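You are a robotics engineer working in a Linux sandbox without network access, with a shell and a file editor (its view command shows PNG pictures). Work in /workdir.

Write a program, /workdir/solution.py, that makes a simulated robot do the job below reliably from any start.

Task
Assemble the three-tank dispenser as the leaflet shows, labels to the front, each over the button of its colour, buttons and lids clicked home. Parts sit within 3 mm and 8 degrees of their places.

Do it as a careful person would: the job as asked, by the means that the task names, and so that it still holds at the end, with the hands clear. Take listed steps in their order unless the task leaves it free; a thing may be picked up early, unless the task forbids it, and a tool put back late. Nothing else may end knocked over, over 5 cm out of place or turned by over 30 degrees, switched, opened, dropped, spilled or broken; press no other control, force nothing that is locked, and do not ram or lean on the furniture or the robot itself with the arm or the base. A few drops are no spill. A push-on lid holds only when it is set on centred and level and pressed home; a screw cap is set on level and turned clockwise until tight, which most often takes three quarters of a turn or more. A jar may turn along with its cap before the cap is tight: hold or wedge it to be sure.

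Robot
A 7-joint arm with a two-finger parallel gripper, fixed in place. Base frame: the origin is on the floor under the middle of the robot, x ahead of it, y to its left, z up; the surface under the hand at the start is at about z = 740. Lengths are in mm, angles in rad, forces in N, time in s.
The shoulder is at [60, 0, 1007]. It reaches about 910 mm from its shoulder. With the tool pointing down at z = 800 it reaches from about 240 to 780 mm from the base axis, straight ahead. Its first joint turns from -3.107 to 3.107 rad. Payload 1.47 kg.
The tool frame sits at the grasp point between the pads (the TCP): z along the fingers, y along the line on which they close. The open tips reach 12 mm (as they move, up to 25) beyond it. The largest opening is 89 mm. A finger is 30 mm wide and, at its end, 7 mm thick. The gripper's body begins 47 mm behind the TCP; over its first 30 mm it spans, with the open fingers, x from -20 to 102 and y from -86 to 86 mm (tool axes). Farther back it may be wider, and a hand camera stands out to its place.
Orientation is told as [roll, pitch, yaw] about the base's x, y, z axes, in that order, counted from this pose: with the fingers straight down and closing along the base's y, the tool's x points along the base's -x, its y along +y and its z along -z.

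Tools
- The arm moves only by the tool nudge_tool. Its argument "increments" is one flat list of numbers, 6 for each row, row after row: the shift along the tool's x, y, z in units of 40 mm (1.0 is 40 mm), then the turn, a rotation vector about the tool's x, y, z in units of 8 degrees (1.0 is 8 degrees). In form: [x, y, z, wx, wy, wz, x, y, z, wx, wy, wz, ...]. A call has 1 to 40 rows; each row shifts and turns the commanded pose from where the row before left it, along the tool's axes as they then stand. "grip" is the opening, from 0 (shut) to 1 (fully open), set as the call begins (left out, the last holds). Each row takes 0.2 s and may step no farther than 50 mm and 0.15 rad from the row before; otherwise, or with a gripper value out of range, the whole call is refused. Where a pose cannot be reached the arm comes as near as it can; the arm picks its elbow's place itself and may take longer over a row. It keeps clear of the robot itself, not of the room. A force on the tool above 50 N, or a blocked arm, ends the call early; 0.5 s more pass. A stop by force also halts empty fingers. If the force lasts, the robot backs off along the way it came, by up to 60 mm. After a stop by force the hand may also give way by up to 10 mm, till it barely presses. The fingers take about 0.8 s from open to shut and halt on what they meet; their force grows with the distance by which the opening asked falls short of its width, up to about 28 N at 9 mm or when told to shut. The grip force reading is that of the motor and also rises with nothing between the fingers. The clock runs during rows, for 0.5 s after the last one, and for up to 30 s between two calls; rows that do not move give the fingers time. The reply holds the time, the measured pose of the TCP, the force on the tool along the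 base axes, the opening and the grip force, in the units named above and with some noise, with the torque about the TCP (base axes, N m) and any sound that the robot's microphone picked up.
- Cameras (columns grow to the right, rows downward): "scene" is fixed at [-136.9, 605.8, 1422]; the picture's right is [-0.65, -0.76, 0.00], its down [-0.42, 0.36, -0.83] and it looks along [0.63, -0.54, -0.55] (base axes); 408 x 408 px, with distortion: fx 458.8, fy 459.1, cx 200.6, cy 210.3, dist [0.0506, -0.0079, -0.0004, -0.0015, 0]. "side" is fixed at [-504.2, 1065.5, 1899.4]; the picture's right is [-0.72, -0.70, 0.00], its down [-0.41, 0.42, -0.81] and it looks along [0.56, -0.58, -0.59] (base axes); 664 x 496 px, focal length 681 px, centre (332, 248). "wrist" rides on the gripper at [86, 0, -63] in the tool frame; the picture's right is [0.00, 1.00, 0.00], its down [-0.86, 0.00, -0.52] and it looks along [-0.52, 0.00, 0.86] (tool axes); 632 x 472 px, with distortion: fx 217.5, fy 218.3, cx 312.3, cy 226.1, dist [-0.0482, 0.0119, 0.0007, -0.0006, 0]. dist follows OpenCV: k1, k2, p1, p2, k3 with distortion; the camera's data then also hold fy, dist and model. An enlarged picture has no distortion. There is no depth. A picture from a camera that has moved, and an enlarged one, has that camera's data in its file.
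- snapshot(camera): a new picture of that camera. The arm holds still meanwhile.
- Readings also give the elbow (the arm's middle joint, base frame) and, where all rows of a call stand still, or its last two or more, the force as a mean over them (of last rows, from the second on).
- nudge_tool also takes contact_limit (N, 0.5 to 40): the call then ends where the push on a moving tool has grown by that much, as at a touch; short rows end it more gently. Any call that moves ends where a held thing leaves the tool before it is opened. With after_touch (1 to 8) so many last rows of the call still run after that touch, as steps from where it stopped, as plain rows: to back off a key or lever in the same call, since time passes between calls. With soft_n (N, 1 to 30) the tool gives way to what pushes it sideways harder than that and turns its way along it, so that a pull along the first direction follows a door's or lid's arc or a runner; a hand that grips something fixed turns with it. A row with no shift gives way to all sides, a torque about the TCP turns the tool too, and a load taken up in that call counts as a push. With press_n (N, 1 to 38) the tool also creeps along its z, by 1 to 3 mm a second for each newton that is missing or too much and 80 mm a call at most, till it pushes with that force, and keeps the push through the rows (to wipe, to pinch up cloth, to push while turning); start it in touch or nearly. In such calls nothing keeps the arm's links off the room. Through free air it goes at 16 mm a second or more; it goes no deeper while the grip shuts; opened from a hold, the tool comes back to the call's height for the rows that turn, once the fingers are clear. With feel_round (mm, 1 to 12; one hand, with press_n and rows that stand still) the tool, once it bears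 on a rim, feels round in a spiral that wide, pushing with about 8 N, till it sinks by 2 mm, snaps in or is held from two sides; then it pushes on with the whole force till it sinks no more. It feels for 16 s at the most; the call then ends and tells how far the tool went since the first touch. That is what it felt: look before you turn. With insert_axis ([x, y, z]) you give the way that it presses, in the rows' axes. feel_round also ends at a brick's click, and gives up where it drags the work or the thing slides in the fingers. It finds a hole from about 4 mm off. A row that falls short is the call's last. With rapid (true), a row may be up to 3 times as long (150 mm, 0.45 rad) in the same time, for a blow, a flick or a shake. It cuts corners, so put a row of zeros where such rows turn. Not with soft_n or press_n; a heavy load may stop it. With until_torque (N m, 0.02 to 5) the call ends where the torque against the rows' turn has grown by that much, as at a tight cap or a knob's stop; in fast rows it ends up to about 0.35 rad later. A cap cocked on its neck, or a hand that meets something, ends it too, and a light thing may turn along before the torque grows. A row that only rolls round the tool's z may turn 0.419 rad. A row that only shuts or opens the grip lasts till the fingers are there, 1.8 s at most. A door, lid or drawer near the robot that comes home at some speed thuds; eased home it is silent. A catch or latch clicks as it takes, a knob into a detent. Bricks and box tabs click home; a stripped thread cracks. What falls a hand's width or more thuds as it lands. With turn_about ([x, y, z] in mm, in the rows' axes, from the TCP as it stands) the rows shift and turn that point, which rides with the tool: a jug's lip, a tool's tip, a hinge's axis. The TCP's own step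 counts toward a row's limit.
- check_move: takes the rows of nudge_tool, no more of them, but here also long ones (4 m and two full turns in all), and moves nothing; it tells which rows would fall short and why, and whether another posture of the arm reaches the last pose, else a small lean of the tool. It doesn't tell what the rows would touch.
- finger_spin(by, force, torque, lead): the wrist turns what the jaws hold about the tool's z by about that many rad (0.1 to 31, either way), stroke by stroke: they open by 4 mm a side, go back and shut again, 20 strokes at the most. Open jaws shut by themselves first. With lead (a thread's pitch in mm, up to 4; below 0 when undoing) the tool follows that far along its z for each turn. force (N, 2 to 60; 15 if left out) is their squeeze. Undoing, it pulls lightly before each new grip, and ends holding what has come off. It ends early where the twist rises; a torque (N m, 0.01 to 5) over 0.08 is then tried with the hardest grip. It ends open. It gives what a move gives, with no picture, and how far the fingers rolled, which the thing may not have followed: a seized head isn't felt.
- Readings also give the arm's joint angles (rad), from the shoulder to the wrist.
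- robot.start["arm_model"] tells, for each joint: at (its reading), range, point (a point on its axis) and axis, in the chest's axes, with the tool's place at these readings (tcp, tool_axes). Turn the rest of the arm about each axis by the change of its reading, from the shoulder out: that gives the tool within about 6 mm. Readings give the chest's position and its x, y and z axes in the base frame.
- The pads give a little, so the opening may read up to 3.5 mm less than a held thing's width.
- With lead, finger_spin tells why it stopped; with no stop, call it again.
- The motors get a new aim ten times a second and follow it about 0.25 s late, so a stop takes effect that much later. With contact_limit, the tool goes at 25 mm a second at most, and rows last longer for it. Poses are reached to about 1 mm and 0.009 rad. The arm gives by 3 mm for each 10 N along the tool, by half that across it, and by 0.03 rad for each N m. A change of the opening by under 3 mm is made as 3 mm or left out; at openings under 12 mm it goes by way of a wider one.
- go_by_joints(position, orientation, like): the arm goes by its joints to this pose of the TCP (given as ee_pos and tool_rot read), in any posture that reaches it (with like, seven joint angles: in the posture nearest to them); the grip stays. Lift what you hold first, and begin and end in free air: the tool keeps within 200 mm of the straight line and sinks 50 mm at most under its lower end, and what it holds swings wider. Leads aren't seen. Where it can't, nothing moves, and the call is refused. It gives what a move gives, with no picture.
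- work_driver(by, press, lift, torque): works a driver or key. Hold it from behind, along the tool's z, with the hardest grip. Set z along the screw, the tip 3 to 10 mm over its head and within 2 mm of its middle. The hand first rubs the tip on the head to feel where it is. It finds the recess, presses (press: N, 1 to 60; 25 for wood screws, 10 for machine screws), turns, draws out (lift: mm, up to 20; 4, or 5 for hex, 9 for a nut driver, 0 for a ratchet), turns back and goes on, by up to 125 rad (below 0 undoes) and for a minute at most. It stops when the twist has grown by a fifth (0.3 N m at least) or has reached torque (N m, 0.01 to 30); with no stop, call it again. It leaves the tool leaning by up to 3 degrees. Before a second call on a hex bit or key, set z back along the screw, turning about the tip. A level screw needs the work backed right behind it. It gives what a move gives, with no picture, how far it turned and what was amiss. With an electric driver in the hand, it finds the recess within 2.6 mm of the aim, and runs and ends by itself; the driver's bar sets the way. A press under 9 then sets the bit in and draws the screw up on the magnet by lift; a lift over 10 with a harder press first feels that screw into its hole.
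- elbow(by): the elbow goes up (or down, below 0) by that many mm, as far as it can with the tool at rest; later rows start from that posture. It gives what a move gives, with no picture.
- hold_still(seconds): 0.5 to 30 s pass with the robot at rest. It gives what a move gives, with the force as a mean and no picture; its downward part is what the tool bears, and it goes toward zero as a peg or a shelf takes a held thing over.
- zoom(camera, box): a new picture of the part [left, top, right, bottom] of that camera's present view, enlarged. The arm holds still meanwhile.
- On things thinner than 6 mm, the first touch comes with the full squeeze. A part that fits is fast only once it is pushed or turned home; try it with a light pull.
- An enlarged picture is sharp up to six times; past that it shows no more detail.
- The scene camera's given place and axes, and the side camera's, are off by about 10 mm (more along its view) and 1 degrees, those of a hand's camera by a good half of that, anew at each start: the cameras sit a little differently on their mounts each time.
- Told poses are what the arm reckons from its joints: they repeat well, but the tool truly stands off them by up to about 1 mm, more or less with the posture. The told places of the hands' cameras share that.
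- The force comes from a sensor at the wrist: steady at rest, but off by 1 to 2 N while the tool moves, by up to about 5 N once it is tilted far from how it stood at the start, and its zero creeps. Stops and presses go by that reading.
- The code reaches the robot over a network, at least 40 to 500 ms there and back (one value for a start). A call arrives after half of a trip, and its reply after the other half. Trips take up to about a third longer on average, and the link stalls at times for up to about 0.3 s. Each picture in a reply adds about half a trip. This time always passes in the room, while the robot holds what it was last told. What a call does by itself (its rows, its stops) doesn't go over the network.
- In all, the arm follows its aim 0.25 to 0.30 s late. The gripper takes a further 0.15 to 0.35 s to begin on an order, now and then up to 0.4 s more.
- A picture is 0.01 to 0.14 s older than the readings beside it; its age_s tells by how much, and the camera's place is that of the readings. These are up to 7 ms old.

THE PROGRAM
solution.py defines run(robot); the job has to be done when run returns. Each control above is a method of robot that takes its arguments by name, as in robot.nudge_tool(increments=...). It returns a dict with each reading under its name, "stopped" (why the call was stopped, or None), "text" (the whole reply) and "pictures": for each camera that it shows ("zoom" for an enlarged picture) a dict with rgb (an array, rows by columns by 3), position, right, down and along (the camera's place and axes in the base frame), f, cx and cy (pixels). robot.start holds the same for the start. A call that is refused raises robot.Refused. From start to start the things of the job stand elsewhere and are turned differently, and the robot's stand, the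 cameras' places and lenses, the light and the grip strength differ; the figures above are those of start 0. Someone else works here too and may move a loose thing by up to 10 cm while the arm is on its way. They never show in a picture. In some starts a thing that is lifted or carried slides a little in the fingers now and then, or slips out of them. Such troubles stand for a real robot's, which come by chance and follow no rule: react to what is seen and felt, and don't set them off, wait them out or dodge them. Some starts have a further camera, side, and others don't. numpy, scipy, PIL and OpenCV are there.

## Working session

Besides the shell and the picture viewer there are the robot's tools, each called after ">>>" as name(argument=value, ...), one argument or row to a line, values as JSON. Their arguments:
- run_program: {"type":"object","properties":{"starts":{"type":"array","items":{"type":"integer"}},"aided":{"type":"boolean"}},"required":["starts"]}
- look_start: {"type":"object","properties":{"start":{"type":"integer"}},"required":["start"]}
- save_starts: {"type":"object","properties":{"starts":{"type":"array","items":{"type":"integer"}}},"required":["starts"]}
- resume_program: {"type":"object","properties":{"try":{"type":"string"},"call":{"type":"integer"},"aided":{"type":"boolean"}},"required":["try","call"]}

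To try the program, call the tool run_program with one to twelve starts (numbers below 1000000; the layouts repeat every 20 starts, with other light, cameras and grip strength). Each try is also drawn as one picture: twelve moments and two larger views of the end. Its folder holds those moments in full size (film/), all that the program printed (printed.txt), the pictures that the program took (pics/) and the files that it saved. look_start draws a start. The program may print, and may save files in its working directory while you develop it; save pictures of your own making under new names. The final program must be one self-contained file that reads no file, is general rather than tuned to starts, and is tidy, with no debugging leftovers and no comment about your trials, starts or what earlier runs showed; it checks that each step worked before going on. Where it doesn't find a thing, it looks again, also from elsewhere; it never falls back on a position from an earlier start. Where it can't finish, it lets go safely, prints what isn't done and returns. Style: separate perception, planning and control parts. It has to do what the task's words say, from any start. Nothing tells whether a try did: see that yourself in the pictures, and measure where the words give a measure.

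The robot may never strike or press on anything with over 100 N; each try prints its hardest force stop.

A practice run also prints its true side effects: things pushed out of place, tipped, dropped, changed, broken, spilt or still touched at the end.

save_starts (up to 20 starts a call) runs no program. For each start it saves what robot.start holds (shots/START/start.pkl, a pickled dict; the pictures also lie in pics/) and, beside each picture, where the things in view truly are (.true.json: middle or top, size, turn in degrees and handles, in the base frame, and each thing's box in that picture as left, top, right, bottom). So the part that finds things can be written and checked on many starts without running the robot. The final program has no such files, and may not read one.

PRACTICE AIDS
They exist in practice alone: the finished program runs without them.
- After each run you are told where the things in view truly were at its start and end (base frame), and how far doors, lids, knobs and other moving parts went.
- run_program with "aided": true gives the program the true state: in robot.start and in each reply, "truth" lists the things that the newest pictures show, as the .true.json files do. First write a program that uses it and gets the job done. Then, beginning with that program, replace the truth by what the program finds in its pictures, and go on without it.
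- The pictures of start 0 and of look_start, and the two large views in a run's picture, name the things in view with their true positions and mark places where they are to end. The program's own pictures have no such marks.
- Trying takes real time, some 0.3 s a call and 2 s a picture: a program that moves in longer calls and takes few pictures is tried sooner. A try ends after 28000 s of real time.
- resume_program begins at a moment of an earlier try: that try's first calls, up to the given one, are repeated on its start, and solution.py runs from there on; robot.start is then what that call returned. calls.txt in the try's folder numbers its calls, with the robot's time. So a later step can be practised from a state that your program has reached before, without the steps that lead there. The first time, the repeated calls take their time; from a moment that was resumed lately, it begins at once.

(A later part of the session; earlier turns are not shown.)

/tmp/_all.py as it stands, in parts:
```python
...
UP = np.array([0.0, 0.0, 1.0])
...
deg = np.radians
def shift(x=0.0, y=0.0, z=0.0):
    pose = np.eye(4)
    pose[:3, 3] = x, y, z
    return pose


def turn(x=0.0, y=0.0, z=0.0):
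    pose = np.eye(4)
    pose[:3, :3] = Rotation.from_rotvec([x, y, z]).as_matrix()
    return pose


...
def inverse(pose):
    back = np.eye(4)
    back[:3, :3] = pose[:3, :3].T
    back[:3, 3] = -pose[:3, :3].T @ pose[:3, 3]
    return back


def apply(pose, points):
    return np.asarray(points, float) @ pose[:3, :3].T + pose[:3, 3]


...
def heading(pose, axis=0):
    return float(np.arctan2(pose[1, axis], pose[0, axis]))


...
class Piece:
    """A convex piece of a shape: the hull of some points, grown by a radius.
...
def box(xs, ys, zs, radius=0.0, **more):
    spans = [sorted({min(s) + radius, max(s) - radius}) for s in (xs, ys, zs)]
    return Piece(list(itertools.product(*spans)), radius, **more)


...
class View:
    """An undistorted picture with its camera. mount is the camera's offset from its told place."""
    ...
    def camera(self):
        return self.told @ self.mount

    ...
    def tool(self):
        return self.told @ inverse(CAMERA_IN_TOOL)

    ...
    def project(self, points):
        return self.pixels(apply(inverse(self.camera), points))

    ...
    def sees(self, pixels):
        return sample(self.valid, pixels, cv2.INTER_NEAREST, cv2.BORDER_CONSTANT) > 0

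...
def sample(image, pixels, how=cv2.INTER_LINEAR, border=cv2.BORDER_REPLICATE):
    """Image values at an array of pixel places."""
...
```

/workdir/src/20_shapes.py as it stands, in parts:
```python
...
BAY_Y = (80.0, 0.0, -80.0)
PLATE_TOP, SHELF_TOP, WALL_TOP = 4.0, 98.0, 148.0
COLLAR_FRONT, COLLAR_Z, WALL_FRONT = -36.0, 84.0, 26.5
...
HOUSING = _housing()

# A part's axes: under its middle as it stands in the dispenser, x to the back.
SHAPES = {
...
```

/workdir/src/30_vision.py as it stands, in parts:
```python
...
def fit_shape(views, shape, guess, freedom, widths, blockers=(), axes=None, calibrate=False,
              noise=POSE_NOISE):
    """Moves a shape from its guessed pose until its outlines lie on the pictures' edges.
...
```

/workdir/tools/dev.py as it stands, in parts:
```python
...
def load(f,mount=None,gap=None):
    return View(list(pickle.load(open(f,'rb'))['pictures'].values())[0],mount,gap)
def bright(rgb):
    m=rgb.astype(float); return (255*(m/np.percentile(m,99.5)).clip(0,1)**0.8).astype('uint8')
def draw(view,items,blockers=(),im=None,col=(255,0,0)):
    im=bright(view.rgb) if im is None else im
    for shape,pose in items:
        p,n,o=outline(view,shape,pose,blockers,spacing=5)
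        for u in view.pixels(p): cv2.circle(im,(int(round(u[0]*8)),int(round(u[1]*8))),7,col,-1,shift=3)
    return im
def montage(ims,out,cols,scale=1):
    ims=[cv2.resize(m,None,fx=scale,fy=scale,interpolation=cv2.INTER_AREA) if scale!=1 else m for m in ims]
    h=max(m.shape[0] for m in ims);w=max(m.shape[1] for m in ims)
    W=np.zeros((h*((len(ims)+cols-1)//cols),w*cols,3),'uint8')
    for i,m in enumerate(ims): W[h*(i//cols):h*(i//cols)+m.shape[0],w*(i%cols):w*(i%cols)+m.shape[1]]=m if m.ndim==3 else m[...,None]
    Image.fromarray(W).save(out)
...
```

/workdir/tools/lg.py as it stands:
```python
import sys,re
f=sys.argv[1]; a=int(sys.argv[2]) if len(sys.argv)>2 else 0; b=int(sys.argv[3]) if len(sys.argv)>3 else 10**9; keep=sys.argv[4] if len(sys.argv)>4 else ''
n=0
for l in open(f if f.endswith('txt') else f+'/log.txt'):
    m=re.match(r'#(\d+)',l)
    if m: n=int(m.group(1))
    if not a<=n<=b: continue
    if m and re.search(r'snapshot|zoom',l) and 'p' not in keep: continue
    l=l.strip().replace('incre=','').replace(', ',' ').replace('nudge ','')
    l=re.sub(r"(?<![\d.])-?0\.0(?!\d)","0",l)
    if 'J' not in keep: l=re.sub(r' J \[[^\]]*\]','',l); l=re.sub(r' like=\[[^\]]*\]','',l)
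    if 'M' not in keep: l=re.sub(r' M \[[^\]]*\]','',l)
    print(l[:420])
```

```bash
cd /workdir; grep -n "=====" runs/012_start0/log.txt | tr '\n' ' '; python3 tools/lg.py runs/012_start0 0 320 | awk '/===== tray/{p=1} p' | grep -v "route\|go_by" | sed -E 's/ -> [0-9.]+//; s/ \[-?[0-9.]+ -?[0-9.]+ -?[0-9.]+\] F/ F/; s/stopped in row/STOP/; s/: the force.*asked; ?[a-z ]*//; s/ gap / g/' | awk '/=====|truth|STOP|sound|click|hear/ {print; next} {match($0,/F \[[^]]*\]/); split(substr($0,RSTART+3,RLENGTH-4),f," "); if (f[1]^2+f[2]^2+f[3]^2>6 || /grip=/) print}' | cut -c1-200 | head -130
```

```text
1:===== valve 51:===== valve 101:===== tray 163:===== button 218:===== ring 267:===== tank 321:===== lid ===== tray
#86 [0 0 0 0 0 0 1] grip=0.34 [341.8 252.1 898.7] F [-0.11 0.15 -0.14] g29.5 0
truth [('drip tray' [389.0 252.0 752.0] -90.0 0)]
truth [('drip tray' [389.0 252.0 752.0] -90.0 0)]
#94 [0 0 0 0 0 0 1] grip=0 [342.1 252.0 768.8] F [0.08 0.07 0] g14.0 27.8
#103 [-0.3 0.4 0 0 0.3 0 1] [400.7 -55.6 773.7] F [-1.1 0.1 4.1] g14.0 28.2
#104 [0.4 0.2 0.3 0 0 0 1] [400.8 -55.4 773.8] F [-0.2 -0.3 2.6] g14.0 27.6
#105 [0.5 0 0.4 -0.1 0 0 1] [399.7 -55.0 773.9] F [1.1 -0.6 2.9] g14.0 28.0
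#106 [0 0 0 0 0 0 3] [399.6 -54.9 773.9] F [0.24 -0.15 3.54] g14.0 28.0
truth [('drip tray' [446.0 -55.0 757.0] -90.0 0)]
#109 [-73.0 0.1 -0.4 0 0 0 37] conta=4 [414.3 -54.5 773.0] F [-0.6 0.3 1.3] g14.0 27.9 STOP 10: the force on the tool changed by as much as was ask
#115 [-2.0 0 0 0 0 0 3] [424.4 -55.2 772.7] F [-0.69 0.14 3.01] g14.0 28.1
#116 [-2.0 0 0 0 0 0 3] [426.4 -55.1 772.9] F [-0.63 0.11 3.14] g14.0 28.1
#117 [-2.0 0 0 0 0 0 3] [428.1 -55.0 773.1] F [-0.65 -0.02 3.11] g14.0 28.0
#118 [-2.0 0 0 0 0 0 3] [430.7 -55.4 772.8] F [-0.5 -0.3 3.25] g14.0 27.7
#119 [-2.0 0 0 0 0 0 3] [433.0 -55.1 772.9] F [-0.84 -0.06 3.07] g14.0 27.8
#120 [-2.0 0 0 0 0 0 3] [434.7 -54.8 773.0] F [-0.56 -0.05 2.86] g14.0 27.8
#121 [-2.0 0 0 0 0 0 3] [436.1 -54.9 772.9] F [-0.85 0.2 3.37] g14.0 28.3
#122 [-2.0 0 0 0 0 0 3] [438.5 -54.9 773.1] F [-0.9 -0.11 3.58] g14.0 28.5
#123 [-2.0 0 0 0 0 0 3] [440.9 -54.9 773.0] F [-0.98 -0.16 3.38] g14.0 27.9
#124 [-2.0 0 0 0 0 0 3] [442.5 -54.5 772.9] F [-0.61 -0.19 3.05] g14.0 27.6
#125 [-2.0 0 0 0 0 0 3] [444.9 -55.0 773.0] F [-0.45 0.2 3.06] g14.0 27.6
#126 [-2.0 0 0 0 0 0 3] [446.2 -54.8 773.1] F [-0.58 0.03 3.26] g14.0 27.7
#127 [-2.0 0 0 0 0 0 3] [448.3 -54.8 773.2] F [-0.78 0.32 3.49] g14.0 28.3
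#128 [-2.0 0 0 0 0 0 3] [450.5 -55.0 773.1] F [-1.21 -0.28 3.65] g14.0 27.7
#129 [-2.0 0 0 0 0 0 3] [452.4 -54.8 773.2] F [-1.06 -0.06 3.55] g14.0 27.9
#130 [-2.0 0 0 0 0 0 3] [453.8 -55.0 773.3] F [-1.08 -0.11 3.8] g14.0 28.3
truth [('drip tray' [500.0 -55.0 758.0] -90.0 1)]
#133 [0 0 0 0 0 0 1] grip=0.27 [453.6 -54.9 773.2] F [0.19 0.02 0.01] g24.0 0
truth [('drip tray' [500.0 -55.0 757.0] -90.0 0)]
===== button
#140 [0 0 0 0 0 0 1] grip=0.45 [374.7 -330.4 898.2] F [0.25 0.13 -0.06] g40.0 0
truth [('green push button' [387.0 -326.0 753.0] -69.0 90)]
truth [('green push button' [387.0 -326.0 753.0] -69.0 90)]
#147 [0 0 0 0 0 0 1] grip=0 [374.8 -331.0 768.3] F [0.27 0.1 -0.09] g26.0 27.8
truth [('green push button' [488.0 -135.0 824.0] -90.0 90)]
#156 [-25.0 0 0 0 0 0 13] conta=4 [495.7 -135.4 839.2] F [-0.8 0 0.1] g26.0 27.8 STOP 13: the force on the tool changed by as much as was ask
#158 [-2.0 0 0 0 0 0 3] [495.8 -135.7 839.0] F [-4.79 0.77 1.84] g26.0 28.2
#159 [-2.0 0 0 0 0 0 3] [495.9 -135.7 839.1] F [-9.84 0.52 4.46] g26.0 27.7
#160 [-2.0 0 0 0 0 0 3] [495.9 -135.7 839.1] F [-13.08 0.65 5.99] g26.0 27.6
#161 [-2.0 0 0 0 0 0 3] [496.1 -135.7 839.2] F [-18.05 1.89 8.48] g26.0 28.0
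#162 [-2.0 0 0 0 0 0 3] [496.2 -135.7 839.2] F [-21.01 2.04 9.69] g26.0 28.1
#163 [-2.0 0 0 0 0 0 3] [497.5 -135.8 839.5] F [-23.97 2.11 10.81] g26.0 27.8  heard:snap
#164 [-2.0 0 0 0 0 0 3] [497.6 -135.8 839.4] F [-26.82 2.35 11.96] g26.0 28.0
#165 [-2.0 0 0 0 0 0 3] [498.0 -135.8 839.3] F [-31.15 3.57 14.37] g26.0 27.9
#166 [-2.0 0 0 0 0 0 3] [498.5 -135.5 838.8] F [-34.0 2.7 15.74] g26.0 28.1
#167 [-2.0 0 0 0 0 0 3] [499.9 -135.6 838.2] F [-34.65 3.76 14.87] g26.0 28.1
#168 [-2.0 0 0 0 0 0 3] [501.6 -135.6 837.7] F [-35.2 3.69 14.23] g26.0 28.0
#169 [-2.0 0 0 0 0 0 3] [502.9 -135.6 837.3] F [-35.81 3.55 13.4] g26.0 27.5
#170 [-2.0 0 0 0 0 0 3] [505.2 -135.5 836.6] F [-35.36 3.55 12.65] g26.0 27.4
#171 [-2.0 0 0 0 0 0 3] [507.1 -135.6 835.9] F [-36.16 3.84 12.02] g26.0 28.3
truth [('valve' [550.0 -136.0 838.0] 174.0 0) ('green push button' [510.0 -135.0 824.0] -90.0 90)]
#174 [6.8 0 0 0 0 0 3] [507.0 -135.6 835.8] F [-18.73 1.89 5.08] g26.0 27.5
#175 [3.5 0 0 0 0 0 3] [506.9 -135.6 835.8] F [-12.76 1.59 2.1] g26.0 27.8
#176 [2.4 0 0 0 0 0 3] [506.7 -135.6 835.8] F [-7.05 0.96 -0.63] g26.0 28.0
#177 [1.5 0 0 0 0 0 3] [506.7 -135.6 835.9] F [-4.94 -0.08 -1.59] g26.0 27.4
#178 [1.5 0 0 0 0 0 3] [506.3 -135.5 835.9] F [-2.36 -0.37 -3.09] g26.0 27.9
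#179 [1.5 0 0 0 0 0 3] [506.2 -135.4 835.9] F [-1.09 -0.54 -6.22] g26.0 27.7
#180 [0 0 0 0 0 0 1] grip=0.41 [506.4 -135.5 836.2] F [-0.5 0.29 -0.8] g36.0 0
truth [('valve' [550.0 -136.0 838.0] 174.0 0) ('green push button' [510.0 -135.0 824.0] -90.0 90)]
===== ring
#188 [0 0 0 0 0 0 1] grip=0.52 [609.1 182.1 895.5] F [0.21 0.08 -0.18] g46.0 0.1
truth [('seal ring' [609.0 182.0 744.0] -131.0 0)]
#196 [-0.1 0 50.0 0 0 0 6] conta=6 [609.5 182.9 795.6] F [0.2 0.1 -0.1] g46.0 0.2 STOP 4: the force on the tool changed by as much as was aske
truth [('seal ring' [609.0 182.0 744.0] -131.0 0)]
#199 [0 0 0 0 0 0 1] grip=0 [609.0 181.7 796.0] F [0.16 0.23 -0.16] g0 19.0
truth [('valve' [550.0 -136.0 838.0] 174.0 0)]
#209 [0 0 29.0 0 0 0 15] conta=4 [551.1 -135.6 892.9] F [0.4 -0.1 0.2] g0 19.5 STOP 8: the force on the tool changed by as much as was aske
#211 [0 0 2.0 0 0 0 3] [551.2 -135.6 892.9] F [-0.79 0.56 3.59] g0 22.2
#212 [0 0 2.0 0 0 0 3] [551.3 -135.6 892.9] F [-1.46 0.48 7.18] g0 21.9
#213 [0 0 2.0 0 0 0 3] [551.3 -135.6 892.9] F [-3.52 1.14 11.27] g0 21.6
#214 [0 0 2.0 0 0 0 3] [551.3 -135.6 892.9] F [-5.42 1.84 15.25] g0 22.0
truth [('valve' [551.0 -136.0 838.0] 174.0 0) ('green push button' [510.0 -135.0 824.0] -90.0 90)]
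#217 [0 0 -2.9 0 0 0 3] [551.3 -135.6 892.9] F [-2.8 0.89 9.63] g0 21.8
#218 [0 0 -1.8 0 0 0 3] [551.3 -135.6 892.9] F [-1.04 0.28 5.99] g0 21.9
#219 [0 0 -1.5 0 0 0 3] [551.3 -135.6 892.9] F [0.27 -0.2 3.24] g0 22.3
#221 [0 0 0 0 0 0 1] grip=0.47 [550.9 -135.8 892.9] F [0.35 0.18 0.1] g41.5 0
truth [('valve' [550.0 -136.0 838.0] 174.0 0) ('green push button' [510.0 -135.0 824.0] -90.0 90)]
===== tank
#229 [0 0 0 0 0 0 1] grip=0.72 [623.8 258.3 958.0] F [0.41 0.22 0.07] g64.5 0
truth [('green label tank' [625.0 261.0 785.0] -110.0 0)]
truth [('green label tank' [625.0 261.0 785.0] -110.0 0)]
#236 [0 0 0 0 0 0 1] grip=0 [624.0 258.9 828.3] F [0.38 0.33 0.1] g50.0 28.0
truth [('green label tank' [551.0 -136.0 925.0] -90.0 0) ('valve' [550.0 -136.0 838.0] 174.0 0)]
#255 [0 0 2.0 0 0 0 3] [550.5 -136.9 938.1] F [-0.37 0.68 4.15] g50.0 28.0
#256 [0 0 2.0 0 0 0 3] [550.6 -137.0 938.0] F [-2.0 1.59 8.22] g50.0 28.1
#257 [0 0 2.0 0 0 0 3] [550.6 -137.0 938.0] F [-3.98 2.54 12.31] g50.0 27.8
#258 [0 0 2.0 0 0 0 3] [550.7 -137.0 938.0] F [-5.73 3.37 16.43] g50.0 27.5
#259 [0 0 2.0 0 0 0 3] [550.7 -137.1 938.0] F [-7.39 4.12 20.36] g50.0 27.7
truth [('green label tank' [551.0 -137.0 895.0] -90.0 0) ('valve' [551.0 -136.0 838.0] 169.0 0)]
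#262 [0 0 -3.8 0 0 0 3] [550.7 -137.0 938.0] F [-5.01 2.99 14.32] g50.0 28.0
#263 [0 0 -2.7 0 0 0 3] [550.7 -137.0 938.0] F [-2.44 1.74 8.3] g50.0 27.9
#264 [0 0 -1.6 0 0 0 3] [550.6 -137.0 938.0] F [-0.68 0.91 4.29] g50.0 27.6
#265 [0 0 -1.5 0 0 0 3] [550.6 -137.0 938.0] F [0.05 0.55 2.56] g50.0 28.5
#267 [0 0 0 0 0 0 1] grip=0.68 [550.8 -136.0 938.9] F [0.03 0.32 -0.32] g60.0 0
truth [('green label tank' [551.0 -136.0 895.0] -90.0 0) ('valve' [551.0 -136.0 838.0] 169.0 0)]
===== lid
#275 [0 0 0 0 0 0 1] grip=0.37 [385.0 -175.6 908.1] F [0.71 0.17 -0.02] g32.8 0.1
truth [('tank lid' [388.0 -174.0 752.0] -136.0 0)]
truth [('tank lid' [388.0 -174.0 752.0] -136.0 0)]
#282 [0 0 0 0 0 0 1] grip=0 [384.7 -176.4 778.4] F [0.66 0 -0.03] g17.5 28.2
truth [('tank lid' [551.0 -135.0 971.0] -90.0 0)]
#296 [0 0 2.0 0 0 0 3] [550.9 -136.2 972.7] F [-0.5 0.51 6.28] g17.5 28.3
#297 [0 0 2.0 0 0 0 3] [550.9 -136.2 972.7] F [-0.65 0.35 9.29] g17.5 28.2
#298 [0 0 2.0 0 0 0 3] [551.4 -136.6 972.7] F [-1.57 0.56 12.97] g17.5 27.8
#299 [0 0 2.0 0 0 0 3] [551.7 -137.1 972.5] F [-2.53 0.73 16.44] g17.5 27.8
#300 [0 0 2.0 0 0 0 3] [551.9 -136.8 972.5] F [-3.59 1.11 20.07] g17.5 28.3
#301 [0 0 2.0 0 0 0 3] [551.7 -136.9 971.4] F [-5.63 1.89 22.3] g17.5 27.6  heard:snap
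#302 [0 0 2.0 0 0 0 3] [552.2 -137.0 970.5] F [-5.93 2.07 24.73] g17.5 27.7
#303 [0 0 2.0 0 0 0 3] [552.4 -137.1 970.5] F [-7.31 2.31 27.96] g17.5 28.1
#304 [0 0 2.0 0 0 0 3] [552.3 -137.1 970.5] F [-7.48 2.08 31.29] g17.5 28.1
#305 [0 0 2.0 0 0 0 3] [552.2 -137.2 970.4] F [-8.9 2.63 35.15] g17.5 28.2
#306 [0 0 2.0 0 0 0 3] [552.2 -137.4 970.4] F [-10.33 3.13 38.84] g17.5 27.8
truth [('green label tank' [551.0 -137.0 895.0] -90.0 1) ('tank lid' [552.0 -137.0 946.0] -90.0 1)]
#309 [0 0 -7.3 0 0 0 3] [552.1 -137.4 970.4] F [-5.21 1.22 25.77] g17.5 28.0
#310 [0 0 -4.8 0 0 0 3] [551.8 -137.1 970.3] F [-2.23 0.19 16.37] g17.5 27.8
#311 [0 0 -3.1 0 0 0 3] [551.7 -137.0 970.3] F [-0.88 -0.11 11.08] g17.5 27.3
#312 [0 0 -2.1 0 0 0 3] [551.0 -136.9 970.3] F [-0.22 -0.58 7.36] g17.5 27.9
#313 [0 0 -1.5 0 0 0 3] [551.3 -136.4 970.3] F [0.05 -1.04 4.25] g17.5 28.1
#314 [0 0 -1.5 0 0 0 3] [550.6 -136.4 970.2] F [0.62 -0.85 2.37] g17.5 27.9
#315 [0 0 0 0 0 0 1] grip=0.3 [550.6 -135.0 969.9] F [0.34 -0.2 0.32] g26.8 0
truth [('green label tank' [551.0 -135.0 895.0] -90.0 0) ('tank lid' [551.0 -135.0 946.0] -90.0 0)]
```

```bash
cd /workdir; cat >> tools/dev.py <<'EOF'
def loadp(run,n,mount=None):
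    d=pickle.load(open(f'{run}/p{n:04d}.pkl','rb')); p=dict(d['pictures']['p']); p['rgb']=cv2.imdecode(p['rgb'],1)
    v=View(p,mount,d['gap']); v.truth=d['truth']; return v
EOF
grep -E "zoom|=====" runs/012_start0/log.txt | cut -d' ' -f1,2 | tr '\n' ' '; cat > /tmp/a.py <<'EOF'
import sys; sys.path.insert(0,'/workdir/tools')
from dev import *
import re
z=[int(re.match(r'#(\d+)',l).group(1)) for l in open('runs/012_start0/log.txt') if ' zoom' in l]
z=np.array(z).reshape(-1,5)
montage([bright(loadp('runs/012_start0',n).rgb) for r in z[[0,2,3,5,6]] for n in r[[0,2,4]]],'view/a.png',3,0.7)
EOF
python3 /tmp/a.py
```

```text
===== valve #5 zoom #8 zoom #22 zoom #31 zoom #41 zoom ===== valve #48 zoom #51 zoom #64 zoom #73 zoom #83 zoom ===== tray #90 zoom #93 zoom #108 zoom #132 zoom #137 zoom ===== button #143 zoom #146 zoom #155 zoom #173 zoom #184 zoom ===== ring #195 zoom #198 zoom #208 zoom #216 zoom #225 zoom ===== tank #232 zoom #235 zoom #249 zoom #261 zoom #271 zoom ===== lid #278 zoom #281 zoom #291 zoom #308 zoom #319 zoom 
```

View /workdir/view/a.png

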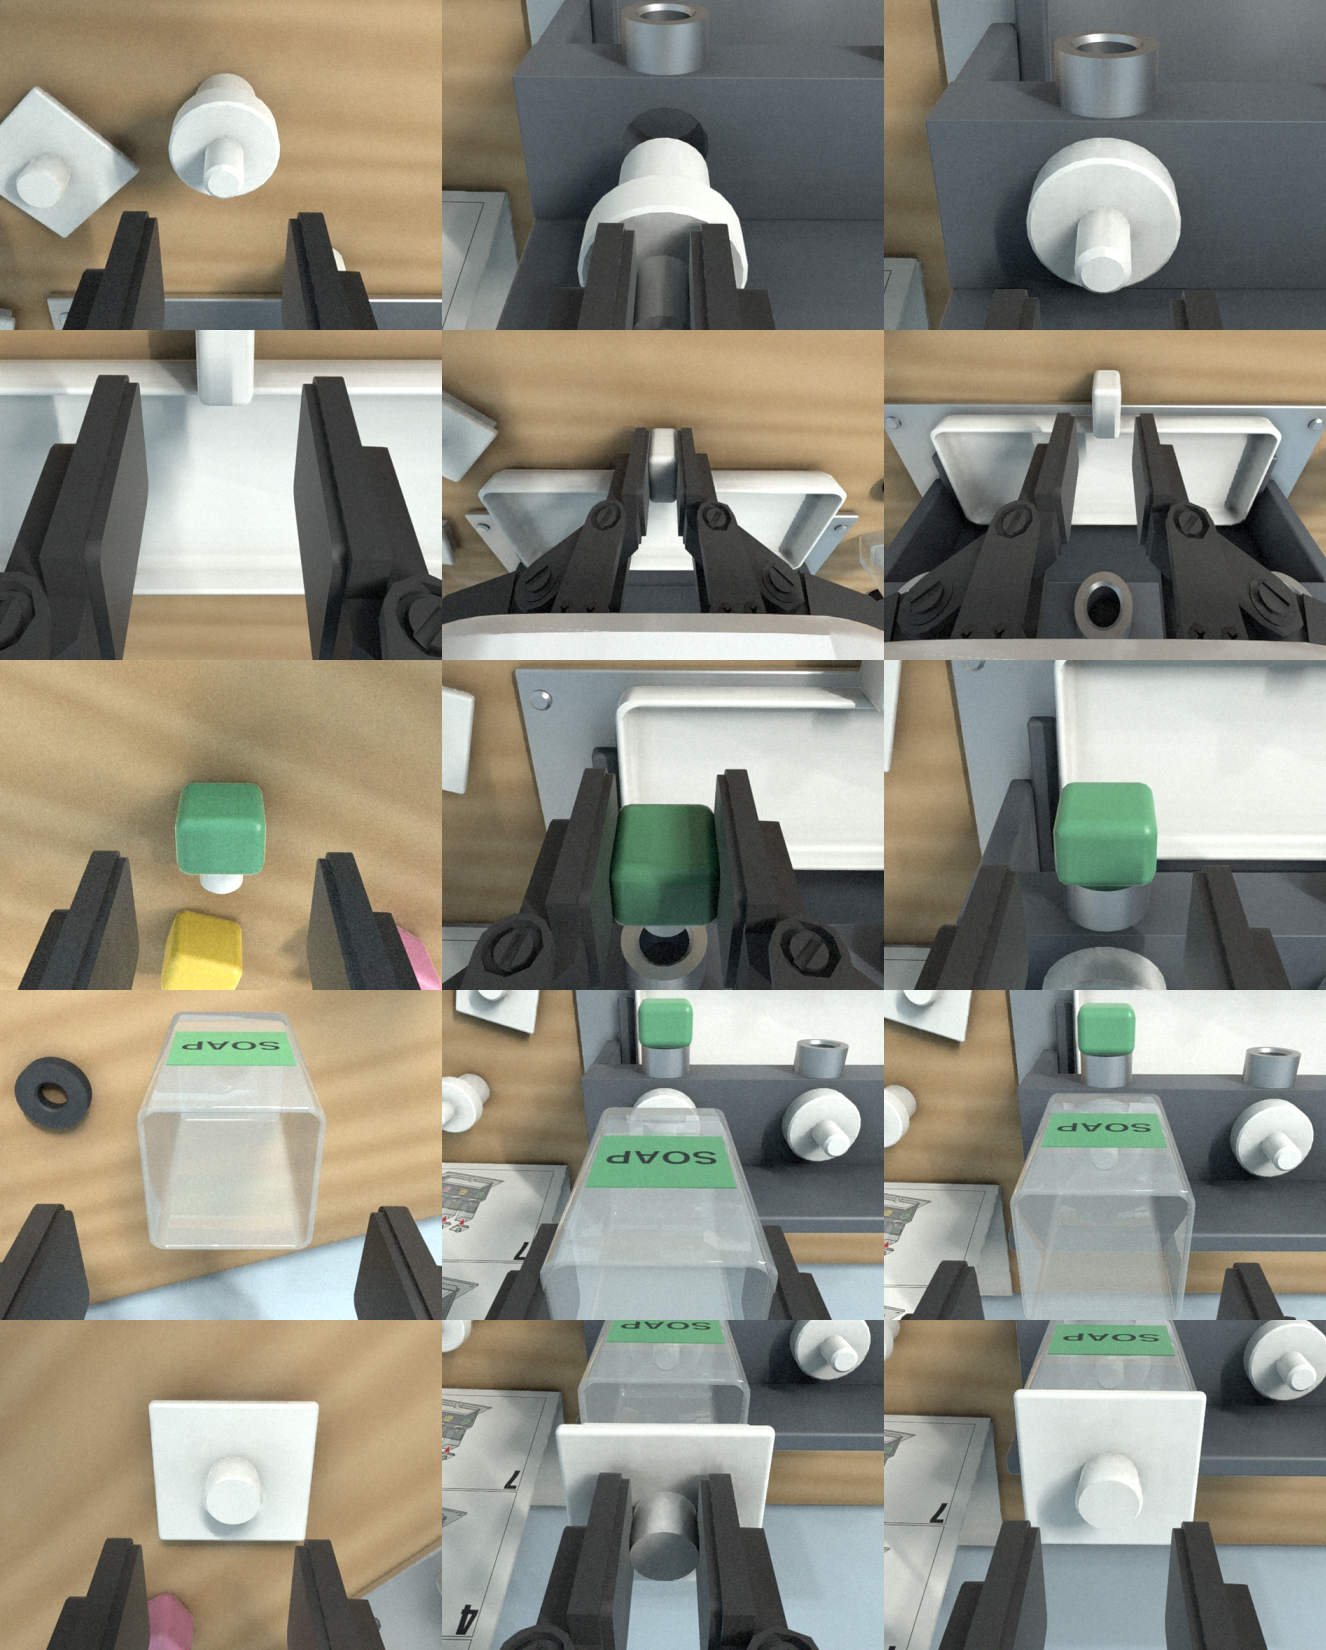

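```bash
cd /workdir; ls runs/008_start7; cat > /tmp/a.py <<'EOF'
import sys; sys.path.insert(0,'/workdir/tools')
from dev import *
ims=[]
for r,ks in (('008_start7',(0,2,4)),('008_start6',(1,3,7))):
  for k in ks:
    v=load(f'runs/{r}/s{k}.pkl'); print(r,k,v.camera[:3,3],v.camera[:3,2],v.tool[:3,3]); ims.append(bright(v.rgb))
montage(ims,'view/a.png',3,0.75)
for s in range(20):
    d=pickle.load(open(f'shots/{s}/start.pkl','rb')); print(s,d['ee_pos'],np.degrees(d['tool_rot']).round(),list(d['pictures']),d['pictures']['scene']['position'])
EOF
python3 /tmp/a.py
```

```text
calls.txt
film
film.png
pics
printed.txt
s0.pkl
s1.pkl
s2.pkl
s3.pkl
s4.pkl
s5.pkl
s6.pkl
s7.pkl
s8.pkl
s9.pkl
solution.py
008_start7 0 [ 637.5 -188.9 1160. ] [-0.  0. -1.] [ 603.97 -212.04 1060.73]
008_start7 2 [ 384.9  171.7 1160.3] [ 0.  0. -1.] [ 351.57  148.49 1060.98]
008_start7 4 [ 132.9  532.2 1159.8] [-0. -0. -1.] [  99.38  508.63 1060.63]
008_start6 1 [ 396.  -299.7 1160.2] [-0.  0. -1.] [ 354.95 -299.24 1061.06]
008_start6 3 [ 394.9  140.2 1160.1] [-0. -0. -1.] [ 354.11  139.95 1060.86]
008_start6 7 [ 568.6  -59.7 1160.8] [-0.  0. -1.] [ 527.8   -59.75 1061.56]
0 [359.4, 155.9, 1102.8] [ 0. -0. -0.] ['scene', 'wrist', 'side'] [-136.9  605.8 1422. ]
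1 [449.8, -25.5, 1047.5] [-0. -0. -0.] ['scene', 'wrist', 'side'] [-187.9 1038.3 1220.1]
2 [335.6, -282.9, 1115.3] [0. 0. 0.] ['scene', 'wrist', 'side'] [ -21.1  533.6 1631.8]
3 [368.9, 385.9, 1083.1] [0. 0. 0.] ['scene', 'wrist', 'side'] [-123.4  872.9 1843.5]
4 [455.3, -176.8, 1082.0] [ 0.  0. -0.] ['scene', 'wrist', 'side'] [ 634.6 1007.7 1784.3]
5 [357.7, 57.1, 1149.2] [0. 0. 0.] ['scene', 'wrist', 'side'] [-102.1  961.4 1673. ]
6 [375.5, 362.1, 1114.0] [0. 0. 0.] ['scene', 'wrist', 'side'] [ -87.6 -457.3 1766.5]
7 [330.3, 137.6, 1147.8] [0. 0. 0.] ['scene', 'wrist', 'side'] [-372.9  345.8 1620.3]
8 [389.8, 35.8, 1120.6] [0. 0. 0.] ['scene', 'wrist', 'side'] [  24.8  503.  1723.7]
9 [475.9, -135.4, 1087.4] [ 0. -0. -0.] ['scene', 'wrist', 'side'] [  96.8  684.3 2042.8]
10 [415.9, -83.5, 1095.1] [-0.  0.  0.] ['scene', 'wrist', 'side'] [-288.2  983.3 1265.2]
11 [290.5, 427.3, 1126.8] [ 0.  0. -0.] ['scene', 'wrist', 'side'] [-153.3 -480.5 1713.6]
12 [382.5, 86.4, 1140.0] [ 0. -0.  0.] ['scene', 'wrist', 'side'] [  66.  -733.4 1643.9]
13 [439.4, -188.9, 1047.8] [ 0. -0. -0.] ['scene', 'wrist', 'side'] [  39.9  750.3 1857.3]
14 [363.2, 287.5, 1095.0] [ 0. -0.  0.] ['scene', 'wrist', 'side'] [ 653.5  812.7 1264.6]
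15 [321.6, -165.2, 1137.0] [ 0. -0.  0.] ['scene', 'wrist', 'side'] [ -32.   594.8 1950.9]
16 [362.5, 141.6, 1123.1] [0. 0. 0.] ['scene', 'wrist', 'side'] [ -92.3  420.  1656.1]
17 [385.6, -255.7, 1146.2] [0. 0. 0.] ['scene', 'wrist', 'side'] [ 733.7  892.7 1378. ]
18 [250.9, -286.9, 1150.0] [0. 0. 0.] ['scene', 'wrist', 'side'] [  28.9  550.  1571.4]
19 [317.4, -314.7, 1071.2] [-0.  0. -0.] ['scene', 'wrist', 'side'] [ 768.5  303.4 1602.9]
```

View /workdir/view/a.png

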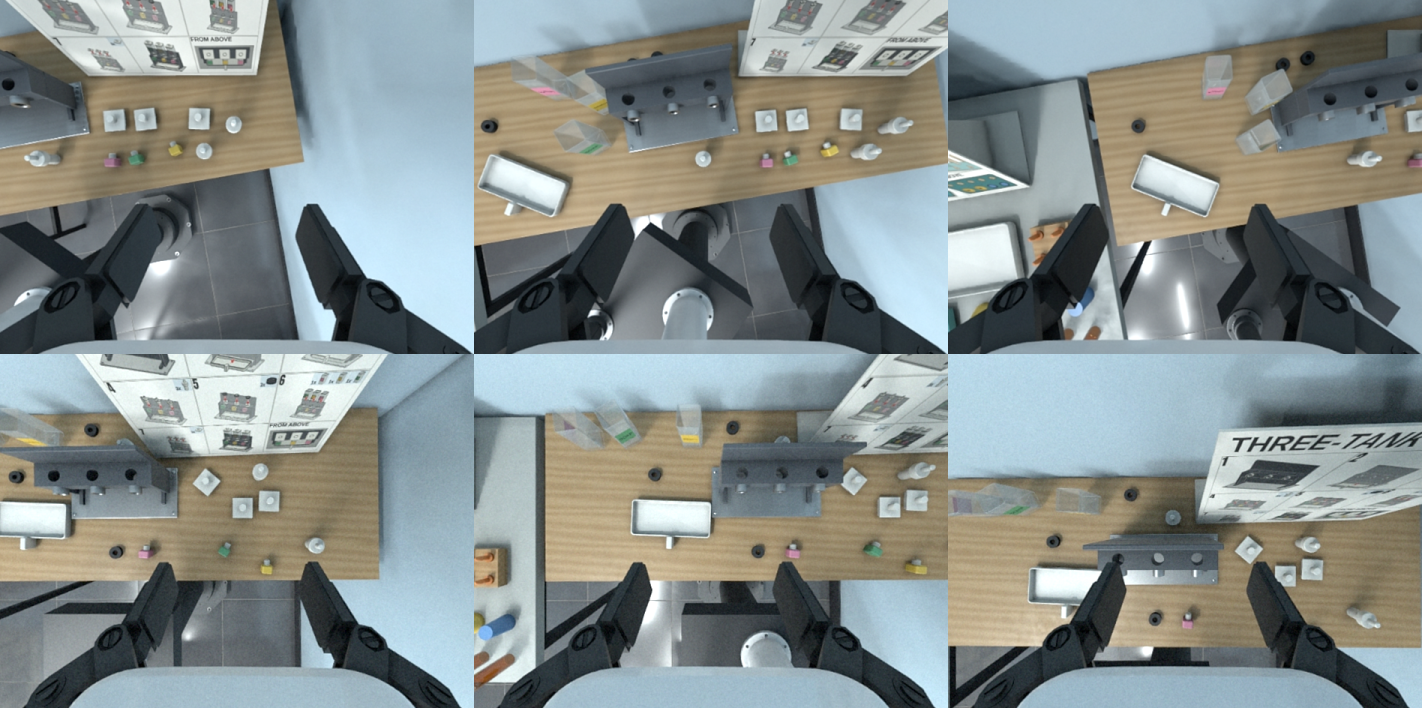

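```bash
cd /workdir; cat > src/40_scene.py <<'EOF'
# ======================================================================================
# Perception: the table, the housing, the leaflet and the loose parts
# ======================================================================================

TABLE_HEIGHT = 740.0


@dataclass
class Table:
    """The top's axes (x to the back, the origin under the robot) and its edges in them."""
    axes: np.ndarray
    low: np.ndarray
    high: np.ndarray

    @property
    def height(self):
        return self.axes[2, 3]

    def holds(self, points, margin=0.0):
        flat = apply(inverse(self.axes), points)[..., :2]
        return ((flat > self.low + margin) & (flat < self.high - margin)).all(-1)

    def grid(self, cell, height=0.0):
        """The middles of square cells over the top, in the base frame."""
        xs, ys = (np.arange(a, b, cell) for a, b in zip(self.low, self.high))
        return apply(self.axes, np.stack(np.meshgrid(xs, ys, [height], indexing="ij"), -1)[:, :, 0])


def wood_tone(views, table):
    """The tones of the warmest colour that covers much of this area."""
    tones = []
    for view in views:
        pixels = view.project(table.grid(12.0))
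        tones.append(sample(view.tones, pixels)[view.sees(pixels)])
    tones = np.concatenate(tones)
    counts, edges = np.histogram(tones[:, 1], 150, (-1, 2))
    counts = ndimage.gaussian_filter1d(counts.astype(float), 2.0)
    peaks = (counts == ndimage.maximum_filter1d(counts, 9)) & (counts > 0.006 * len(tones))
    warmest = edges[np.flatnonzero(peaks)[-1]] + 0.01
    return np.median(tones[np.abs(tones[:, 1] - warmest) < 0.06], 0)


def cover_map(view, wood):
    """For each pixel, how sure it is (0 to 1) that it shows something other than wood."""
    light, warm, green = np.moveaxis(view.tones - wood, -1, 0)
    odd = np.maximum.reduce([-warm / 0.18, warm / 0.35, np.abs(green) / 0.13, -light / 1.3])
    return (2 * odd - 1.5).clip(0, 1).astype(np.float32)


def find_table(groups, height):
    """The rectangle round the largest patch of wood; each group of views is from one camera."""
    area = Table(shift(z=height), np.array([-500.0, -1100.0]), np.array([1100.0, 1100.0]))
    cells = area.grid(4.0)
    seen = np.zeros(cells.shape[:2], np.uint8)
    for views in groups:
        wood = wood_tone(views, Table(area.axes, np.array([200.0, -500.0]), np.array([750.0, 500.0])))
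        for view in views:
            pixels = view.project(cells)
            seen |= view.sees(pixels) & (sample(cover_map(view, wood), pixels) < 0.3)
    patches, _ = ndimage.label(ndimage.binary_opening(seen, iterations=4))
    sizes = np.bincount(patches.ravel())[1:]
    points = cells[np.isin(patches, 1 + np.flatnonzero(sizes > 0.2 * sizes.max()))][:, :2]
    middle = points.mean(0)
    yaws = np.arctan2(middle[1], middle[0]) + deg(np.arange(-45, 45, 0.25))
    spans = np.ptp(points[ConvexHull(points).vertices] @ [np.cos(yaws), np.sin(yaws)], axis=0)
    axes = shift(z=height) @ turn(z=yaws[np.argmin(spans)])
    flat = points @ axes[:2, :2]
    return Table(axes, flat.min(0) - 3, flat.max(0) + 3)
EOF
cat > /tmp/a.py <<'EOF'
import sys; sys.path.insert(0,'/workdir/tools')
from dev import *
import time
for s in range(20):
    d=pickle.load(open(f'shots/{s}/start.pkl','rb')); P=d['pictures']; out=''
    for cams in (['scene','wrist','side'],['scene','wrist']):
        t=find_table([[View(P[c],gap=88.8 if c=='wrist' else None)] for c in cams],740); out+=f'| {np.degrees(heading(t.axes)):6.1f} {t.low.round()} {t.high.round()}'
    print(s,out)
for r in (6,7,11):
    t0=time.time();t=find_table([[load(f'runs/008_start{r}/s{k}.pkl',gap=88.8) for k in range(10)]],740); print(r,np.degrees(heading(t.axes)),t.low,t.high,time.time()-t0)
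EOF
python3 /tmp/a.py
```

```text
0 |    0.0 [ 261. -751.] [791. 543.]|   -0.9 [ 288. -741.] [786. 541.]
1 |    0.0 [ 321. -715.] [815. 543.]|   -0.3 [ 320. -707.] [802. 547.]
2 |   -0.5 [ 196. -720.] [665. 535.]|   -0.6 [ 197. -712.] [652. 535.]
3 |   -0.2 [ 283. -654.] [737. 597.]|   -1.2 [ 278. -607.] [727. 610.]
4 |   -0.4 [ 309. -660.] [781. 595.]|   -0.4 [ 309. -660.] [781. 569.]
5 |   -1.4 [ 244. -709.] [750. 553.]|   -1.2 [ 245. -711.] [717. 551.]
6 |   -0.0 [ 245. -687.] [699. 587.]|   -0.1 [ 244. -686.] [699. 589.]
7 |   45.0 [ 266. -759.] [741. 489.]|   45.0 [ 265. -758.] [741. 481.]
8 |   -0.1 [ 237. -711.] [691. 544.]|   -0.0 [ 237. -699.] [691. 543.]
9 |    0.0 [ 357. -679.] [843. 591.]|   -0.0 [ 357. -671.] [843. 591.]
10 |   -0.0 [ 241. -771.] [755. 507.]|   -0.6 [ 240. -741.] [747. 514.]
11 |   -0.1 [ 196. -646.] [682. 616.]|    0.0 [ 201. -647.] [683. 615.]
12 |   -0.1 [ 336. -798.] [791. 452.]|    0.1 [ 341. -800.] [792. 430.]
13 |    0.1 [ 325. -772.] [787. 486.]|   -0.1 [ 325. -759.] [779. 488.]
14 |   -1.3 [ 294. -586.] [803. 631.]|    0.0 [ 345. -595.] [807. 567.]
15 |    0.1 [ 388. -788.] [883. 478.]|   -0.1 [ 389. -787.] [883. 476.]
16 |   -0.1 [ 240. -774.] [735. 488.]|   -0.0 [ 253. -763.] [735. 487.]
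17 |  -45.1 [ 276. -647.] [752. 598.]|  -45.0 [ 291. -645.] [753. 597.]
18 |   -0.4 [ 280. -761.] [745. 498.]|    0.2 [ 290. -764.] [742. 493.]
19 |  -45.0 [ 232. -617.] [696. 639.]|  -45.2 [ 232. -565.] [696. 641.]
6 0.9101572645241014 [ 235.5  -681.65] [696.87 561.53] 0.22878026962280273
7 44.29383436874762 [ 292.31 -765.23] [759.91 497.96] 0.22235703468322754Traceback (most recent call last):
  File "/tmp/a.py", line 10, in <module>
    t0=time.time();t=find_table([[load(f'runs/008_start{r}/s{k}.pkl',gap=88.8) for k in range(10)]],740); print(r,np.degrees(heading(t.axes)),t.low,t.high,time.time()-t0)
                                  ~~~~^^^^^^^^^^^^^^^^^^^^^^^^^^^^^^^^^^^^^^^^
  File "/workdir/tools/dev.py", line 7, in load
    return View(list(pickle.load(open(f,'rb'))['pictures'].values())[0],mount,gap)
                                 ~~~~^^^^^^^^
FileNotFoundError: [Errno 2] No such file or directory: 'runs/008_start11/s2.pkl'
```

```bash
cd /workdir; python3 - <<'EOF'
import re
s=open('src/20_shapes.py').read()
s=s.replace("PLATE_TOP, SHELF_TOP, WALL_TOP = 4.0,","PLATE_TOP, SHELF_TOP, WALL_TOP = 5.0,")
s=s.replace("""# A part's axes""","""# The leaflet's axes: the middle of the sheet's lower edge, x to the back. It leans on a foot.
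SHEET_SIZE, SHEET_LEAN = np.array([420.0, 297.0]), deg(12)
SHEET_CORNERS = [(v * np.sin(SHEET_LEAN), u, v * np.cos(SHEET_LEAN))
                 for u in (-SHEET_SIZE[0] / 2, SHEET_SIZE[0] / 2) for v in (0, SHEET_SIZE[1])]
LEAFLET = [Piece(SHEET_CORNERS),
           Piece(SHEET_CORNERS + [(x + 70, y, z) for x, y, z in SHEET_CORNERS], drawn=False),
           box((0, 150), (-210, 210), (0, 8), drawn=False)]

# A part's axes""")
open('src/20_shapes.py','w').write(s)
EOF
cat >> src/40_scene.py <<'EOF'


class Survey:
    """Pictures from above, merged into maps of what stands on the table."""

    CELL = 2.0

    def __init__(self, views, table):
        self.views, self.table = views, table
        self.wood = wood_tone(views, table)
        self.covers = [cover_map(view, self.wood) for view in views]
        self.cells = table.grid(self.CELL)
        self.layer = functools.lru_cache(maxsize=None)(self._layer)

    def _layer(self, height):
        """How sure it is that each cell is filled at this height: no view sees wood through it."""
        filled = np.ones(self.cells.shape[:2], np.float32)
        for view, cover in zip(self.views, self.covers):
            pixels = view.project(self.cells + height * UP)
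            filled = np.minimum(filled, np.where(view.sees(pixels), sample(cover, pixels), 1))
        return filled

    def mean_over(self, image, inside, yaw, size):
        """For each cell, the image's mean over a region (told by a test) that is placed there."""
        steps = np.arange(-(size // self.CELL), size // self.CELL + 1) * self.CELL
        kernel = inside(np.stack(np.meshgrid(steps, steps, [0.0], indexing="ij"), -1)[:, :, 0]
                        @ turn(z=yaw)[:3, :3]).astype(np.float32)
        return cv2.filter2D(image, -1, kernel / kernel.sum(), borderType=cv2.BORDER_CONSTANT)

    def peaks(self, scores, yaws, count, least, spacing):
        """The poses with the best scores, one score map for each yaw."""
        best, which = np.max(scores, 0), np.argmax(scores, 0)
        found = []
        while len(found) < count and best.max() > least:
            cell = np.unravel_index(best.argmax(), best.shape)
            yaw = heading(self.table.axes) + yaws[which[cell]]
            found.append((shift(*self.cells[cell]) @ turn(z=yaw), float(best[cell])))
            best[np.linalg.norm(self.cells - self.cells[cell], axis=2) < spacing] = -1
        return found

    def find_fixture(self, shape, xs, ys):
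        """Fits a large shape where its footprint is filled, with wood before and beside it."""
        def within(grow):
            return lambda p: ((p[..., 0] > xs[0] - grow) & (p[..., 0] < xs[1])
                              & (p[..., 1] > ys[0] - grow) & (p[..., 1] < ys[1] + grow))
        floor, yaws = self.layer(2.0), deg(np.arange(-24, 25, 3))
        size = np.hypot(max(np.abs(xs)), max(np.abs(ys))) + 25
        scores = [self.mean_over(floor, within(0), yaw, size) * 2
                  - self.mean_over(floor, lambda p: within(14)(p) & ~within(2)(p), yaw, size) - 1
                  for yaw in yaws]
        fits = [fit_shape(self.views, shape, pose, (15, 15, 3, 0, 0, 0.1), (6, 5, 4, 3, 3, 2, 2),
                          noise=ROUGH_NOISE) for pose, _ in self.peaks(scores, yaws, 4, 0.2, 25)]
        return max(fits, key=lambda fit: fit.match, default=None)
EOF
sed -i 's/^POSE_NOISE = .*/&\nROUGH_NOISE = np.array([2.0, 2.0, 2.0, 0.003, 0.003, 0.003])/' src/30_vision.py
cat > /tmp/a.py <<'EOF'
import sys; sys.path.insert(0,'/workdir/tools')
from dev import *
import time
ims=[]
for r in (6,7,11):
    V=[load(f,gap=88.8) for f in sorted(glob.glob(f'runs/008_start{r}/s*.pkl'))]
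    t0=time.time();t=find_table([V],740); S=Survey(V,t)
    h=S.find_fixture(HOUSING,(-84.6,45.4),(-140,140)); l=S.find_fixture(LEAFLET,(0,60),(-210,210))
    print(r,time.time()-t0,[(f.pose[:3,3],round(np.degrees(heading(f.pose)),1),round(f.match,2)) for f in (h,l)])
    ims.append(np.vstack([(S.layer(z)[::-1,::-1]*255).astype('uint8') for z in (2.0,40.)]))
    ims.append(draw(V[-3],[(HOUSING,h.pose),(LEAFLET,l.pose)]))
montage(ims[:4],'view/a.png',2)
EOF
python3 /tmp/a.py
```

```text
6 1.7601964473724365 [(array([497.01, -10.56, 735.53]), np.float64(0.5), np.float64(0.68)), (array([ 586.3 , -301.64,  739.43]), np.float64(3.5), np.float64(0.62))]
7 1.7336738109588623 [(array([464.5 , 320.08, 746.04]), np.float64(44.9), np.float64(0.77)), (array([741.78,  75.3 , 745.16]), np.float64(35.2), np.float64(0.68))]
11 1.6307177543640137 [(array([443.03,  -5.36, 744.37]), np.float64(0.5), np.float64(0.64)), (array([ 501.  , -281.86,  741.84]), np.float64(-1.9), np.float64(0.58))]
```

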